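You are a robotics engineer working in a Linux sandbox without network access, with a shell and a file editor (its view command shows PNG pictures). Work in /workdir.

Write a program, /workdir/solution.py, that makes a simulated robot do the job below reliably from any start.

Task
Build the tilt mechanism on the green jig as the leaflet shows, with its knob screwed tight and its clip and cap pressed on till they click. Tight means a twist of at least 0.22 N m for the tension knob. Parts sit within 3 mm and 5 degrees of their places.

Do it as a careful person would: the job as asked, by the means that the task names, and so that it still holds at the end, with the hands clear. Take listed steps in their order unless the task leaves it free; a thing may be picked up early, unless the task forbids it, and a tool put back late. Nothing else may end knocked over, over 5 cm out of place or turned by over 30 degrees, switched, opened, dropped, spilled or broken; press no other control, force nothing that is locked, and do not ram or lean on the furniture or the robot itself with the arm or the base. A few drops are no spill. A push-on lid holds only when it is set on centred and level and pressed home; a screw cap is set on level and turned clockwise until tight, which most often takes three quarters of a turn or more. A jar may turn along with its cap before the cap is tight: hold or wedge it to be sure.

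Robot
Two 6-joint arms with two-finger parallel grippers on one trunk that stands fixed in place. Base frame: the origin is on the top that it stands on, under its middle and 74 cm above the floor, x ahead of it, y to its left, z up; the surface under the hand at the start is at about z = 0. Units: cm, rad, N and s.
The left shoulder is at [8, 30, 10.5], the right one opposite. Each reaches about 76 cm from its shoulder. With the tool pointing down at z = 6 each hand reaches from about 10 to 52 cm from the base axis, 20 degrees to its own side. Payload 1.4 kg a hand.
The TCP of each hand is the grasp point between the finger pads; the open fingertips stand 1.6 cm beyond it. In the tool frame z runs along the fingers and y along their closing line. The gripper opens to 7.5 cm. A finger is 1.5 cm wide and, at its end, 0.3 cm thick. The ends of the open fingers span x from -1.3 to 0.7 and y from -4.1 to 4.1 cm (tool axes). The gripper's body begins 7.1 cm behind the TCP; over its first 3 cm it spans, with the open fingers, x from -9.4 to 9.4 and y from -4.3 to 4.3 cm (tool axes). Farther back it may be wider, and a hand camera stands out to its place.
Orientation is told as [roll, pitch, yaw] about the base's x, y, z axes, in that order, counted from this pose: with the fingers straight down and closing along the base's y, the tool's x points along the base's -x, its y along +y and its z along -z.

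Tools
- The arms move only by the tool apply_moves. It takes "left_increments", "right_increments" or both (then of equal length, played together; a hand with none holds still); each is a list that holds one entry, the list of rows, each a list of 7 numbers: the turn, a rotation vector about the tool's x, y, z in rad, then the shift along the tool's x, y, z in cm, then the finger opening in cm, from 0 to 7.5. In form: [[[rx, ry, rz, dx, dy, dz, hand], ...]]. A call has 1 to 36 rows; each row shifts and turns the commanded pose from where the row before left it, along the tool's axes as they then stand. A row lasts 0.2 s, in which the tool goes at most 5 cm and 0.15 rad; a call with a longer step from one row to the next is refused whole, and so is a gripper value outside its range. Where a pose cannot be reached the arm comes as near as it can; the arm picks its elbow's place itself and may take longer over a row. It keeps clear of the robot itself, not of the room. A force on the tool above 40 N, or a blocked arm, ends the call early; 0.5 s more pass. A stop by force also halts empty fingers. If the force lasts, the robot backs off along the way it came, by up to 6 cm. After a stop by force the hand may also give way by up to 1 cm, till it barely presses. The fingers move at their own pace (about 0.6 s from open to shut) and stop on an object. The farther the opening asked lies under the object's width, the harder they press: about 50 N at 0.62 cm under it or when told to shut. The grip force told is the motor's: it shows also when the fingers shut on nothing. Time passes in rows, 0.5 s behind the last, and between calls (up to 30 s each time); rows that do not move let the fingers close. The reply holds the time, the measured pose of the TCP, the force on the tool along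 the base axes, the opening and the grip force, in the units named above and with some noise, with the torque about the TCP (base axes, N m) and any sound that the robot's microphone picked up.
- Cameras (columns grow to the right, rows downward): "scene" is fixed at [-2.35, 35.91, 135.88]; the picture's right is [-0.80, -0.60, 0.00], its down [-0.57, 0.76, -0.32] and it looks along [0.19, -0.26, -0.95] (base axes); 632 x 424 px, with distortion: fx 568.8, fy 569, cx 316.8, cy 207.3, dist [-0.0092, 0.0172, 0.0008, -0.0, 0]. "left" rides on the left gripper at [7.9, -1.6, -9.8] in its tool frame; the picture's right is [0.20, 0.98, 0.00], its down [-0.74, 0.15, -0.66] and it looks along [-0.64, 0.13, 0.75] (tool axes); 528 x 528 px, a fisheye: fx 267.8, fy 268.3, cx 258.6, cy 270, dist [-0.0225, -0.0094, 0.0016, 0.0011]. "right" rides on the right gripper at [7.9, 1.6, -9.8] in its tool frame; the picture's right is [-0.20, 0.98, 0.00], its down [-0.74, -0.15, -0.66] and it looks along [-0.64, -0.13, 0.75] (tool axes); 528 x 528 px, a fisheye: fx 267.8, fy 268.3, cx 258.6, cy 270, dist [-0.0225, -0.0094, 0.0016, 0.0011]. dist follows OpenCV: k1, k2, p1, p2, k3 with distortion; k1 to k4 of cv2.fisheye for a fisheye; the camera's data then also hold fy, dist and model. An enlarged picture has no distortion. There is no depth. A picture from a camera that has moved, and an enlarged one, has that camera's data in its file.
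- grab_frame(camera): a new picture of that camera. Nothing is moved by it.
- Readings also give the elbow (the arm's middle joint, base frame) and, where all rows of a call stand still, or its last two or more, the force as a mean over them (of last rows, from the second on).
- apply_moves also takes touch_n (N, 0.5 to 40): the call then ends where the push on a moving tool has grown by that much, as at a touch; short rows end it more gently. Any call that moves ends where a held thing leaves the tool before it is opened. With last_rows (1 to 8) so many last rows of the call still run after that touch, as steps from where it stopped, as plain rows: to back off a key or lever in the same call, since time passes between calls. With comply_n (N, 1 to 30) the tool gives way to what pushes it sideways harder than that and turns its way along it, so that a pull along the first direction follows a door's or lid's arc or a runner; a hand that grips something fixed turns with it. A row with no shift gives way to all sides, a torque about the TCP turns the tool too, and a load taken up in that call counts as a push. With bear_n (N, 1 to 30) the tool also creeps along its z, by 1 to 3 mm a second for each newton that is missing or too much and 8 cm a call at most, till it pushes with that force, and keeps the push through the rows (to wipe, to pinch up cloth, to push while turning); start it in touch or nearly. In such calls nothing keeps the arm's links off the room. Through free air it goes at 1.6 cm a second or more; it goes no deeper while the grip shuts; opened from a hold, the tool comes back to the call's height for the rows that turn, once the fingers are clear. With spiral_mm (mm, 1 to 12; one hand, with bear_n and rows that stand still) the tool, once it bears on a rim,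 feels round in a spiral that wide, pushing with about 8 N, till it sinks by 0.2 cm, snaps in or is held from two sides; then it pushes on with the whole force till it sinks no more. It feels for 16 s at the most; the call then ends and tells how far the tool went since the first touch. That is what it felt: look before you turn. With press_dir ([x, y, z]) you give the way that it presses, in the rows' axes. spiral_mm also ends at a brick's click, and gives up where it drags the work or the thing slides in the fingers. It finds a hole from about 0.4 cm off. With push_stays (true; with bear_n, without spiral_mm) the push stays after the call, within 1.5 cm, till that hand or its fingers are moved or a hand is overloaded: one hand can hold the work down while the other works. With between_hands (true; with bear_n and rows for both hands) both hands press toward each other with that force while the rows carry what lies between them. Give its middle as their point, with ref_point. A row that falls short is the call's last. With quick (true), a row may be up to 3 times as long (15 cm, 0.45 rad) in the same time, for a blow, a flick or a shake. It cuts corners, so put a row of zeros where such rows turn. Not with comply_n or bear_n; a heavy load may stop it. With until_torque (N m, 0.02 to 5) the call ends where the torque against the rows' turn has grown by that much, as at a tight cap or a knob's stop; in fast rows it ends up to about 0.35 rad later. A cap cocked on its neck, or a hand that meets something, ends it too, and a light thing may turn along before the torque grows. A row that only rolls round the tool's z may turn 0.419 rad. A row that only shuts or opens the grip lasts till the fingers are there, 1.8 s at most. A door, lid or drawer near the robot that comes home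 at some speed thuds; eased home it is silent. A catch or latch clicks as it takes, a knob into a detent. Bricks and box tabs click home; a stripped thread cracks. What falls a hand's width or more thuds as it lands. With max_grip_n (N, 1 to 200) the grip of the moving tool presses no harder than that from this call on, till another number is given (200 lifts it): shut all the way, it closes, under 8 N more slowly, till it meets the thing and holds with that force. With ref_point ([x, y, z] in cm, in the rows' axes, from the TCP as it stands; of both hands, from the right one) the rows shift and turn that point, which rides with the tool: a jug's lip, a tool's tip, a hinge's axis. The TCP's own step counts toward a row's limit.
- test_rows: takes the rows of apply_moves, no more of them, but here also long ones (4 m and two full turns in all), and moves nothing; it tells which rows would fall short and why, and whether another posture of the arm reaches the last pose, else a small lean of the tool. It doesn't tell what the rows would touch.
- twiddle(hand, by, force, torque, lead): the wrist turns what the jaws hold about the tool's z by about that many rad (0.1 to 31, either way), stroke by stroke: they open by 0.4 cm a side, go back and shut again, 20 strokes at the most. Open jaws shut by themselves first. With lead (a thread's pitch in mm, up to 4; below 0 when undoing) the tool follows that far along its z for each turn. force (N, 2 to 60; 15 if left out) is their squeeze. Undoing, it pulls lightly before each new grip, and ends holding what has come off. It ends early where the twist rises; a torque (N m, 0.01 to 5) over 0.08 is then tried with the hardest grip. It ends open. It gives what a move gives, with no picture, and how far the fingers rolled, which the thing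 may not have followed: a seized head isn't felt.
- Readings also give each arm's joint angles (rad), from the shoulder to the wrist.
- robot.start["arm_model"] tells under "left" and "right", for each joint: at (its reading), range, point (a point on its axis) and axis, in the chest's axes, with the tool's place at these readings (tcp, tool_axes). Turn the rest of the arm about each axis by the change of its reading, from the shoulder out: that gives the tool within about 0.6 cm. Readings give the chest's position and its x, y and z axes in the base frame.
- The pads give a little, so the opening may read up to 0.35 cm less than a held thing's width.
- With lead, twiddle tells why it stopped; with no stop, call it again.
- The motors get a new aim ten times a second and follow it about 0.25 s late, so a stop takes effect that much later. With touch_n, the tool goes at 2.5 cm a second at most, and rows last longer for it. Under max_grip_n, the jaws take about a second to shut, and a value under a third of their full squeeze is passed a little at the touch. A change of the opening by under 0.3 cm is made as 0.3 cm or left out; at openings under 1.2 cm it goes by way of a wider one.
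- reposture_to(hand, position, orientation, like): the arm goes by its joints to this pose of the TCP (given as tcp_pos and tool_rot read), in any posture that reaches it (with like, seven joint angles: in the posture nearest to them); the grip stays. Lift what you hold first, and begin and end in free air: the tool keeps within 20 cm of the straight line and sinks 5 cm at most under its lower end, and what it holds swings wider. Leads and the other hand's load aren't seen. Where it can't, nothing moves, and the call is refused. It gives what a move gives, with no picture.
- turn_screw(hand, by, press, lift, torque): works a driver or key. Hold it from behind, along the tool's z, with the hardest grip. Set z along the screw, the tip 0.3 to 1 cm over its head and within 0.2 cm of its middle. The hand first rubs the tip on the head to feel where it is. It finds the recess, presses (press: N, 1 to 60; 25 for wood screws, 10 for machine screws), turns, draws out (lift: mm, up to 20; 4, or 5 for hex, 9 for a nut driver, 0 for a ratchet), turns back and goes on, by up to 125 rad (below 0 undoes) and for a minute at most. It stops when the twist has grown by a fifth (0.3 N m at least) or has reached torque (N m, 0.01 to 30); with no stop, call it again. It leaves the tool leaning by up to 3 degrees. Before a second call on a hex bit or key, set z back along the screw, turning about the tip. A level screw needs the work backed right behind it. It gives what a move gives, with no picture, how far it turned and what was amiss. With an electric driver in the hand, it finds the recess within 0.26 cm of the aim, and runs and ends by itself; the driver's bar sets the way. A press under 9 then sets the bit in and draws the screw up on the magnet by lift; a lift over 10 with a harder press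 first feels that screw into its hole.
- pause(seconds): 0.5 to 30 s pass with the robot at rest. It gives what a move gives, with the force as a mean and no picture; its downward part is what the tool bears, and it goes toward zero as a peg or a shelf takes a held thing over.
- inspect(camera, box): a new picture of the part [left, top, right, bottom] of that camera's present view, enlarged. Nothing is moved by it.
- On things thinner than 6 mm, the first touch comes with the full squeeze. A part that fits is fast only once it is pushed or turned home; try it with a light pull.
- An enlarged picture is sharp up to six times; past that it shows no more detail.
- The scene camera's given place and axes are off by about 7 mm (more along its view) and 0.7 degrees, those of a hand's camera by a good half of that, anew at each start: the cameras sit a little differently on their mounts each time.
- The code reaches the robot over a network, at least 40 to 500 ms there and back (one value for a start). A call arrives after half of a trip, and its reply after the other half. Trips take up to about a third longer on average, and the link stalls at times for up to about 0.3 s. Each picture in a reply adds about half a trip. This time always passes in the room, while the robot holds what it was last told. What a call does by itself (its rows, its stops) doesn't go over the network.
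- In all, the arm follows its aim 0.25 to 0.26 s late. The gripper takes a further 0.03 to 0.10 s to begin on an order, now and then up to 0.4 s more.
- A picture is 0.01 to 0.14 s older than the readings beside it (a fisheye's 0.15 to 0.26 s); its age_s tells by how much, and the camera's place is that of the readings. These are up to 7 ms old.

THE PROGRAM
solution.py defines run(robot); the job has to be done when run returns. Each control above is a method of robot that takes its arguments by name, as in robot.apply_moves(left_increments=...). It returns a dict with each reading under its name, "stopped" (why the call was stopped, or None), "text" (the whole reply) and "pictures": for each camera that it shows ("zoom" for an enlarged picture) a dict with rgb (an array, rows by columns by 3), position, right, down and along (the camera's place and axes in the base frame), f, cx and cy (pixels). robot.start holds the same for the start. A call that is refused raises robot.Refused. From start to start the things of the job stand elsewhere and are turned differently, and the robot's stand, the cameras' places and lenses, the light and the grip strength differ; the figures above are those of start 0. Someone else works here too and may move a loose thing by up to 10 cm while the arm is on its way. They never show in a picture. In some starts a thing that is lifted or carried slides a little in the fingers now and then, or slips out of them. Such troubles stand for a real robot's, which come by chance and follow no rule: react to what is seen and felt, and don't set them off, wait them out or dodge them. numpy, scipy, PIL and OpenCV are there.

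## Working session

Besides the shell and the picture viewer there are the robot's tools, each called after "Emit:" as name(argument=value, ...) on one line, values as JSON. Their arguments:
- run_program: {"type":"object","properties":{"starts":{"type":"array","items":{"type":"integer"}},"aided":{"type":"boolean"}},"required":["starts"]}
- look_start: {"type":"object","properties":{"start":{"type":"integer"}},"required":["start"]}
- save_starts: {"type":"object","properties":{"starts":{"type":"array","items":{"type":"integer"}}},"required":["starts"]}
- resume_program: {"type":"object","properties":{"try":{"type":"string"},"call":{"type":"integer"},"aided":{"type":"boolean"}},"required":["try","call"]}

Start 0 reads:
time: 0.0
left_tcp_pos: [39.78, 29.73, 13.18]
left_tool_rot: [-0.005, -0.002, 0.003]
left_ft_force: [-0.4, -0.4, 0.9]
left_wrist_torque: [-0.01, -0.02, -0.01]
left_grip_width: 7.5
left_gripper_force: 0.0
left_joint angles: [0.003, 0.433, 0.0, 1.269, 1.436, 1.566, 0.007]
left_elbow: [19.09, 29.9, 34.51]
right_tcp_pos: [39.84, -29.71, 13.1]
right_tool_rot: [0.005, -0.002, -0.004]
right_ft_force: [-0.7, 1.1, 0.2]
right_wrist_torque: [0.0, -0.03, 0.0]
right_grip_width: 7.5
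right_gripper_force: 0.0
right_joint angles: [0.005, 0.435, 0.0, 1.271, 1.435, 1.566, 0.007]
right_elbow: [19.09, -29.89, 34.5]
chest position: [-0.0, -0.01, 10.51]
chest axes: [[1.0, 0.0, 0.0], [0.0, 1.0, 0.0], [0.0, 0.0, 1.0]]
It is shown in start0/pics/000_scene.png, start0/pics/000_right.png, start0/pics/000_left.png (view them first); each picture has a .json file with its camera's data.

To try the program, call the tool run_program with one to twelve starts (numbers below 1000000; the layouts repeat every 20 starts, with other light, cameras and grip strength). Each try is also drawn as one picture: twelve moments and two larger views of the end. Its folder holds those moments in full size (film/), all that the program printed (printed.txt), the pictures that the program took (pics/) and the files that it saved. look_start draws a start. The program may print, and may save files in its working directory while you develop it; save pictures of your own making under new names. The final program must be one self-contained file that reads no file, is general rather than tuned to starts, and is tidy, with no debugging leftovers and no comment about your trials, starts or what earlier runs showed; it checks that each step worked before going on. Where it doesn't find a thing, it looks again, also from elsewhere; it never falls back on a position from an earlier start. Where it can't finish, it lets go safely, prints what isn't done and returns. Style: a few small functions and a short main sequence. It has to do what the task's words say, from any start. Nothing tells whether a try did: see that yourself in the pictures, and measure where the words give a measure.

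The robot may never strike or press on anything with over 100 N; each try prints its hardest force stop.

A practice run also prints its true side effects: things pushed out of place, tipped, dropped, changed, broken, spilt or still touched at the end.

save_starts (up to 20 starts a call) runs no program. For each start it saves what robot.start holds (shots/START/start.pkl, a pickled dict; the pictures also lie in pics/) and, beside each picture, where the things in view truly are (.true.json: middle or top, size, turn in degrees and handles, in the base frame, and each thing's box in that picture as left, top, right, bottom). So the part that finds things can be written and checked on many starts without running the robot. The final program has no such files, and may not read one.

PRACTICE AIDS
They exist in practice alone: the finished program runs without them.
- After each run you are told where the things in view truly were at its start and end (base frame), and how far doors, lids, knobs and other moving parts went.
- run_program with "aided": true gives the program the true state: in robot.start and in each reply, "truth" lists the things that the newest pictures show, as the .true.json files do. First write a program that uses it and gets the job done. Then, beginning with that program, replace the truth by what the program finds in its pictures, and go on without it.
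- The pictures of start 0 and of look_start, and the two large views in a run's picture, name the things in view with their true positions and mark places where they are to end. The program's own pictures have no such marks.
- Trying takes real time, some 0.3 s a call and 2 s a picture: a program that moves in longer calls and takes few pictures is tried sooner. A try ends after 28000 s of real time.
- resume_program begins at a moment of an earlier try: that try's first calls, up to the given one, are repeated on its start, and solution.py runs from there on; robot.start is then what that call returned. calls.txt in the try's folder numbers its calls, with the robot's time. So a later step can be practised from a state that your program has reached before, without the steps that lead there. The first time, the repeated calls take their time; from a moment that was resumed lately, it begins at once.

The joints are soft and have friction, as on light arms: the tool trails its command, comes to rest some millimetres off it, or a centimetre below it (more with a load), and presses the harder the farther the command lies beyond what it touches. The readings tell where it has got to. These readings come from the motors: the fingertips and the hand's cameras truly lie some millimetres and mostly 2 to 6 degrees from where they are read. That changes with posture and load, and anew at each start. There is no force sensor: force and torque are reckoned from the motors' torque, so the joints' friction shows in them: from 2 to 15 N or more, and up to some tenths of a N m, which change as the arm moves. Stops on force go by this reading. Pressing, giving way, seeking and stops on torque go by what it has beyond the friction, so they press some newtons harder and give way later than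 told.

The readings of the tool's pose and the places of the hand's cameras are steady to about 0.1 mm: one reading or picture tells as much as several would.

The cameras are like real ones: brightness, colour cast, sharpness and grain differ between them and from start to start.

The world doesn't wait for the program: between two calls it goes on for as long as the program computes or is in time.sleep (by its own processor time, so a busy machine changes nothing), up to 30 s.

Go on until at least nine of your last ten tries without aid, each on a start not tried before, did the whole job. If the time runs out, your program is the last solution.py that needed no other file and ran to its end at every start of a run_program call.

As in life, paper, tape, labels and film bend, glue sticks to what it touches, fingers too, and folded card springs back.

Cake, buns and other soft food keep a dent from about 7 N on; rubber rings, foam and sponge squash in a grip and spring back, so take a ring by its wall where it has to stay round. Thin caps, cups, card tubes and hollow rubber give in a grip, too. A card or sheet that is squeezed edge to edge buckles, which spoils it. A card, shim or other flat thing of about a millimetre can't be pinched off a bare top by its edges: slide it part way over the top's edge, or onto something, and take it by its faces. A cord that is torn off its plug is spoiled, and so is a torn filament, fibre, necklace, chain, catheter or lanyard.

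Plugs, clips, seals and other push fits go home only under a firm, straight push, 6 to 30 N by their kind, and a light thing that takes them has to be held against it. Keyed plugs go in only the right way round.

```bash
cd /workdir; ls -laR . | head -50; for f in start0/pics/*.json; do echo $f; cat $f; echo; done; nproc; free -g
```

```text
.:
total 16
drwxr-xr-x  4 agent agent 4096 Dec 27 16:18 .
drwxr-xr-x 22 root  root  4096 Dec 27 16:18 ..
drwxr-xr-x  2 agent agent 4096 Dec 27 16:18 pics
drwxr-xr-x  3 agent agent 4096 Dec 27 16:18 start0

./pics:
total 8
drwxr-xr-x 2 agent agent 4096 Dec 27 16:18 .
drwxr-xr-x 4 agent agent 4096 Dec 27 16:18 ..

./start0:
total 12
drwxr-xr-x 3 agent agent 4096 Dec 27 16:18 .
drwxr-xr-x 4 agent agent 4096 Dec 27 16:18 ..
drwxr-xr-x 2 agent agent 4096 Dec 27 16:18 pics

./start0/pics:
total 1160
drwxr-xr-x 2 agent agent   4096 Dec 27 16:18 .
drwxr-xr-x 3 agent agent   4096 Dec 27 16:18 ..
-rw-r--r-- 1 agent agent    273 Jan  1  1970 000_left.json
-rw-r--r-- 1 agent agent 390222 Jan  1  1970 000_left.png
-rw-r--r-- 1 agent agent    271 Jan  1  1970 000_right.json
-rw-r--r-- 1 agent agent 318864 Jan  1  1970 000_right.png
-rw-r--r-- 1 agent agent    273 Jan  1  1970 000_scene.json
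-rw-r--r-- 1 agent agent 453650 Jan  1  1970 000_scene.png
start0/pics/000_left.json
{"position": [31.82, 28.19, 23.04], "right": [-0.2057, 0.9786, -0.0062], "down": [0.7348, 0.1586, 0.6595], "along": [0.6464, 0.1311, -0.7517], "f": 267.8, "cx": 258.6, "cy": 270.0, "fy": 268.3, "dist": [-0.0225, -0.0094, 0.0016, 0.0011], "model": "fisheye", "age_s": 0.206}
start0/pics/000_right.json
{"position": [32.0, -28.14, 22.87], "right": [0.2062, 0.9785, 0.007], "down": [0.7351, -0.1596, 0.659], "along": [0.6459, -0.1307, -0.7522], "f": 267.8, "cx": 258.6, "cy": 270.0, "fy": 268.3, "dist": [-0.0225, -0.0094, 0.0016, 0.0011], "model": "fisheye", "age_s": 0.187}
start0/pics/000_scene.json
{"position": [-2.35, 35.91, 135.88], "right": [-0.8018, -0.5976, 0.0], "down": [-0.5662, 0.7596, -0.3199], "along": [0.1912, -0.2565, -0.9474], "f": 568.8, "cx": 316.8, "cy": 207.3, "fy": 569.0, "dist": [-0.0092, 0.0172, 0.0008, -0.0, 0], "model": "radial", "age_s": 0.044}
2
               total        used        free      shared  buff/cache   available
Mem:               3           0           3           0           0           3
Swap:              0           0           0
```

View /workdir/start0/pics/000_scene.png

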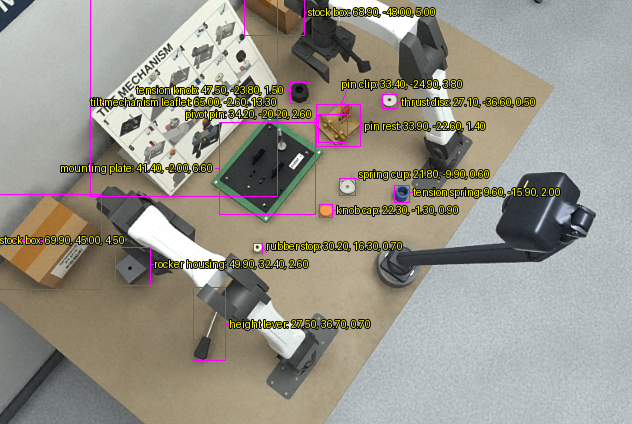

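View /workdir/start0/pics/000_right.png

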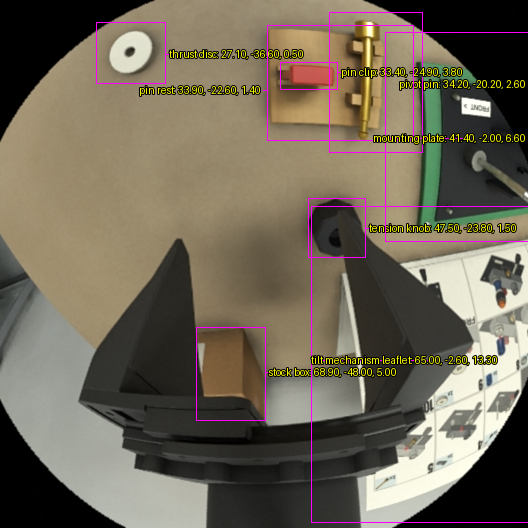

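View /workdir/start0/pics/000_left.png

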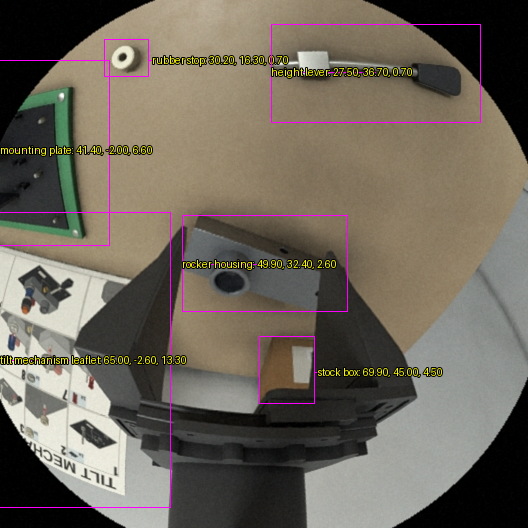

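Emit:
save_starts(starts=[0,1,2,3,4,5,6,7,8,9,10,11,12,13,14,15,16,17,18,19])

```text
shots/0: start.pkl, pics/000_scene.true.json, pics/000_right.true.json, pics/000_left.true.json
shots/1: start.pkl, pics/000_scene.true.json, pics/000_right.true.json, pics/000_left.true.json
shots/2: start.pkl, pics/000_scene.true.json, pics/000_right.true.json, pics/000_left.true.json
shots/3: start.pkl, pics/000_scene.true.json, pics/000_right.true.json, pics/000_left.true.json
shots/4: start.pkl, pics/000_scene.true.json, pics/000_right.true.json, pics/000_left.true.json
shots/5: start.pkl, pics/000_scene.true.json, pics/000_right.true.json, pics/000_left.true.json
shots/6: start.pkl, pics/000_scene.true.json, pics/000_right.true.json, pics/000_left.true.json
shots/7: start.pkl, pics/000_scene.true.json, pics/000_right.true.json, pics/000_left.true.json
shots/8: start.pkl, pics/000_scene.true.json, pics/000_right.true.json, pics/000_left.true.json
shots/9: start.pkl, pics/000_scene.true.json, pics/000_right.true.json, pics/000_left.true.json
shots/10: start.pkl, pics/000_scene.true.json, pics/000_right.true.json, pics/000_left.true.json
shots/11: start.pkl, pics/000_scene.true.json, pics/000_right.true.json, pics/000_left.true.json
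shots/12: start.pkl, pics/000_scene.true.json, pics/000_right.true.json, pics/000_left.true.json
shots/13: start.pkl, pics/000_scene.true.json, pics/000_right.true.json, pics/000_left.true.json
shots/14: start.pkl, pics/000_scene.true.json, pics/000_right.true.json, pics/000_left.true.json
shots/15: start.pkl, pics/000_scene.true.json, pics/000_right.true.json, pics/000_left.true.json
shots/16: start.pkl, pics/000_scene.true.json, pics/000_right.true.json, pics/000_left.true.json
shots/17: start.pkl, pics/000_scene.true.json, pics/000_right.true.json, pics/000_left.true.json
shots/18: start.pkl, pics/000_scene.true.json, pics/000_right.true.json, pics/000_left.true.json
shots/19: start.pkl, pics/000_scene.true.json, pics/000_right.true.json, pics/000_left.true.json
```

Emit:
look_start(start=1)

```text
time: 0.0
left_tcp_pos: [39.89, 29.76, 12.87]
left_tool_rot: [-0.005, -0.003, 0.003]
left_ft_force: [-1.1, -0.7, 0.1]
left_wrist_torque: [-0.04, 0.01, 0.01]
left_grip_width: 7.5
left_gripper_force: 0.1
left_joint angles: [0.003, 0.433, 0.0, 1.281, 1.424, 1.566, 0.009]
left_elbow: [19.11, 29.9, 34.5]
right_tcp_pos: [39.78, -29.75, 13.1]
right_tool_rot: [0.004, 0.0, -0.006]
right_ft_force: [-0.1, -0.4, 0.3]
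right_wrist_torque: [-0.02, -0.01, 0.02]
right_grip_width: 7.5
right_gripper_force: 0.1
right_joint angles: [0.003, 0.433, 0.0, 1.272, 1.436, 1.567, 0.009]
right_elbow: [19.11, -29.99, 34.52]
chest position: [0.0, 0.0, 10.5]
chest axes: [[1.0, 0.0, 0.0], [0.0, 1.0, 0.0], [0.0, 0.0, 1.0]]
pictures: runs/002_start1/pics/000_scene.png, runs/002_start1/pics/000_right.png, runs/002_start1/pics/000_left.png
```

```bash
cd /workdir; ls shots/0 shots/0/pics; cat shots/0/pics/000_scene.true.json; echo; python3 -c "
import pickle
d=pickle.load(open('shots/0/start.pkl','rb'))
for k,v in d.items():
    if k=='pictures':
        for kk,vv in v.items(): print(kk,{a:(b if a!='rgb' else b.shape) for a,b in vv.items()})
    else: print(k,repr(v))
"; python3 -c "import cv2, scipy, numpy; print(cv2.__version__, scipy.__version__, numpy.__version__)"; pip list 2>/dev/null; which gcc g++ cc
```

```text
shots/0:
pics
start.pkl

shots/0/pics:
000_left.json
000_left.png
000_left.true.json
000_right.json
000_right.png
000_right.true.json
000_scene.json
000_scene.png
000_scene.true.json
{"time_s": 0.0, "things": [{"name": "rubber stop", "centre": [30.2, 16.3, 0.7], "size": [2.2, 2.2, 1.5], "yaw": -146.0, "tilt": 0, "foot_top_z": [0.0, 1.5], "box": [253, 243, 262, 253]}, {"name": "height lever", "centre": [27.5, 36.7, 0.7], "size": [2.9, 17.1, 1.4], "yaw": -161.0, "tilt": 0, "foot_top_z": [0.0, 1.4], "box": [193, 287, 225, 360]}, {"name": "rocker housing", "centre": [49.9, 32.4, 2.6], "size": [17.4, 5.6, 5.2], "yaw": 78.0, "tilt": 0, "foot_top_z": [0.0, 5.2], "box": [115, 247, 150, 285]}, {"name": "pivot pin", "centre": [34.2, -20.2, 2.6], "size": [1.8, 1.8, 9.7], "yaw": -101.0, "tilt": 90, "foot_top_z": [1.5, 3.6], "box": [318, 114, 347, 142]}, {"name": "spring cup", "centre": [21.8, -9.9, 0.6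], "size": [4.2, 4.2, 1.2], "yaw": -140.0, "tilt": 0, "foot_top_z": [0.0, 1.2], "box": [339, 178, 355, 195]}, {"name": "tension spring", "centre": [9.6, -15.9, 2.0], "size": [3.4, 3.4, 4.0], "yaw": -120.0, "tilt": 0, "foot_top_z": [0.0, 4.0], "box": [394, 185, 409, 202]}, {"name": "thrust disc", "centre": [27.1, -36.6, 0.5], "size": [3.8, 3.8, 0.9], "yaw": -142.0, "tilt": 0, "foot_top_z": [0.0, 0.9], "box": [382, 94, 397, 108]}, {"name": "pin clip", "centre": [33.4, -24.9, 3.8], "size": [2.4, 1.2, 5.6], "yaw": -101.0, "tilt": 0, "foot_top_z": [1.0, 6.6], "box": [341, 104, 351, 121]}, {"name": "tension knob", "centre": [47.5, -23.8, 1.5], "size": [5.0, 5.0, 3.0], "yaw": 35.0, "tilt": 0, "foot_top_z": [0.0, 3.0], "box": [290, 82, 309, 103]}, {"name": "knob cap", "centre": [22.3, -1.3, 0.9], "size": [3.2, 3.2, 1.8], "yaw": 166.0, "tilt": 0, "foot_top_z": [0.0, 1.8], "box": [319, 204, 332, 217]}, {"name": "pin rest", "centre": [33.9, -22.6, 1.4], "size": [9.0, 8.0, 2.7], "yaw": -101.0, "tilt": 0, "foot_top_z": [0.0, 2.7], "box": [316, 104, 360, 146]}, {"name": "mounting plate", "centre": [41.4, -2.0, 6.6], "size": [20.4, 15.2, 11.1], "yaw": -90.0, "tilt": 0, "foot_top_z": [1.0, 12.1], "box": [219, 122, 315, 214]}, {"name": "stock box", "centre": [69.9, 45.0, 4.5], "size": [17.0, 13.0, 9.0], "yaw": -87.0, "tilt": 0, "foot_top_z": [0.0, 9.0], "box": [-3, 194, 101, 289]}, {"name": "stock box", "centre": [68.9, -48.0, 5.0], "size": [22.0, 15.0, 10.0], "yaw": -92.0, "tilt": 0, "foot_top_z": [0.0, 10.0], "box": [244, -10, 304, 35]}, {"name": "tilt mechanism leaflet", "centre": [65.0, -2.6, 13.3], "size": [42.0, 19.3, 26.5], "yaw": -92.0, "tilt": 0, "foot_top_z": [0.0, 26.5], "box": [90, -10, 277, 196]}]}
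stopped None
text 'time: 0.0\nleft_tcp_pos: [39.78, 29.73, 13.18]\nleft_tool_rot: [-0.005, -0.002, 0.003]\nleft_ft_force: [-0.4, -0.4, 0.9]\nleft_wrist_torque: [-0.01, -0.02, -0.01]\nleft_grip_width: 7.5\nleft_gripper_force: 0.0\nleft_joint angles: [0.003, 0.433, 0.0, 1.269, 1.436, 1.566, 0.007]\nleft_elbow: [19.09, 29.9, 34.51]\nright_tcp_pos: [39.84, -29.71, 13.1]\nright_tool_rot: [0.005, -0.002, -0.004]\nright_ft_force: [-0.7, 1.1, 0.2]\nright_wrist_torque: [0.0, -0.03, 0.0]\nright_grip_width: 7.5\nright_gripper_force: 0.0\nright_joint angles: [0.005, 0.435, 0.0, 1.271, 1.435, 1.566, 0.007]\nright_elbow: [19.09, -29.89, 34.5]\nchest position: [-0.0, -0.01, 10.51]\nchest axes: [[1.0, 0.0, 0.0], [0.0, 1.0, 0.0], [0.0, 0.0, 1.0]]'
time 0.0
left_tcp_pos [39.78, 29.73, 13.18]
left_tool_rot [-0.005, -0.002, 0.003]
left_ft_force [-0.4, -0.4, 0.9]
left_wrist_torque [-0.01, -0.02, -0.01]
left_grip_width 7.5
left_gripper_force 0.0
left_joint angles [0.003, 0.433, 0.0, 1.269, 1.436, 1.566, 0.007]
left_elbow [19.09, 29.9, 34.51]
right_tcp_pos [39.84, -29.71, 13.1]
right_tool_rot [0.005, -0.002, -0.004]
right_ft_force [-0.7, 1.1, 0.2]
right_wrist_torque [0.0, -0.03, 0.0]
right_grip_width 7.5
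right_gripper_force 0.0
right_joint angles [0.005, 0.435, 0.0, 1.271, 1.435, 1.566, 0.007]
right_elbow [19.09, -29.89, 34.5]
chest position [-0.0, -0.01, 10.51]
chest axes [[1.0, 0.0, 0.0], [0.0, 1.0, 0.0], [0.0, 0.0, 1.0]]
scene {'position': array([ -2.35,  35.91, 135.88]), 'right': array([-0.8018, -0.5976,  0.    ]), 'down': array([-0.5662,  0.7596, -0.3199]), 'along': array([ 0.1912, -0.2565, -0.9474]), 'f': 568.8, 'cx': 316.8, 'cy': 207.3, 'fy': 569.0, 'dist': array([-0.0092,  0.0172,  0.0008, -0.    ,  0.    ]), 'model': 'radial', 'age_s': 0.044, 'rgb': (424, 632, 3)}
right {'position': array([ 32.  , -28.14,  22.87]), 'right': array([0.2062, 0.9785, 0.007 ]), 'down': array([ 0.7351, -0.1596,  0.659 ]), 'along': array([ 0.6459, -0.1307, -0.7522]), 'f': 267.8, 'cx': 258.6, 'cy': 270.0, 'fy': 268.3, 'dist': array([-0.0225, -0.0094,  0.0016,  0.0011]), 'model': 'fisheye', 'age_s': 0.187, 'rgb': (528, 528, 3)}
left {'position': array([31.82, 28.19, 23.04]), 'right': array([-0.2057,  0.9786, -0.0062]), 'down': array([0.7348, 0.1586, 0.6595]), 'along': array([ 0.6464,  0.1311, -0.7517]), 'f': 267.8, 'cx': 258.6, 'cy': 270.0, 'fy': 268.3, 'dist': array([-0.0225, -0.0094,  0.0016,  0.0011]), 'model': 'fisheye', 'age_s': 0.206, 'rgb': (528, 528, 3)}
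arm_model {'left': {'at': [0.00401, 0.43284, 0.0, 1.26903, 1.4371, 1.56486, 0.00733], 'range': [[-2.58309, 3.01942], [-1.53589, 2.05949], [0.0, 0.0], [0.03491, 3.05433], [-1.53589, 1.53589], [0.03491, 3.10669], [-2.05949, 2.05949]], 'point': [[6.0, 30.0, -4.09], [8.0, 29.99, 0.0], [8.0, 29.99, 0.0], [19.07, 29.94, 23.97], [44.15, 29.84, 26.72], [48.12, 29.83, 19.33], [44.17, 29.82, 15.79]], 'axis': [[0.0, 0.0, -1.0], [0.0041, 1.0, 0.0], [0.0, 0.0, 0.0], [0.0041, 1.0, 0.0], [0.0041, 1.0, 0.0], [1.0, -0.0041, 0.0026], [-0.0025, 0.006, 1.0]], 'slides': [False, False, False, False, False, False, False], 'tcp': [39.81, 29.73, 2.68], 'tool_axes': [[-1.0, -0.0032, -0.0025], [-0.0032, 1.0, -0.006], [0.0025, -0.006, -1.0]]}, 'right': {'at': [0.00436, 0.43424, 0.0, 1.2699, 1.43501, 1.56521, 0.00785], 'range': [[-2.58309, 3.01942], [-1.53589, 2.05949], [0.0, 0.0], [0.03491, 3.05433], [-1.53589, 1.53589], [0.03491, 3.10669], [-2.05949, 2.05949]], 'point': [[6.0, -30.0, -4.09], [8.0, -29.99, 0.0], [8.0, -29.99, 0.0], [19.11, -29.94, 23.95], [44.19, -29.83, 26.64], [48.15, -29.81, 19.25], [44.21, -29.81, 15.71]], 'axis': [[0.0, 0.0, 1.0], [-0.0044, 1.0, 0.0], [0.0, 0.0, 0.0], [-0.0044, 1.0, 0.0], [-0.0044, 1.0, 0.0], [-1.0, -0.0044, -0.0025], [0.0025, 0.0056, -1.0]], 'slides': [False, False, False, False, False, False, False], 'tcp': [39.85, -29.72, 2.6], 'tool_axes': [[-1.0, 0.0034, -0.0025], [0.0034, 1.0, 0.0056], [0.0025, 0.0056, -1.0]]}}
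4.12.0 1.16.1 2.3.5which: no gcc in (/usr/local/sbin:/usr/local/bin:/usr/sbin:/usr/bin:/sbin:/bin)
which: no g++ in (/usr/local/sbin:/usr/local/bin:/usr/sbin:/usr/bin:/sbin:/bin)
which: no cc in (/usr/local/sbin:/usr/local/bin:/usr/sbin:/usr/bin:/sbin:/bin)
```

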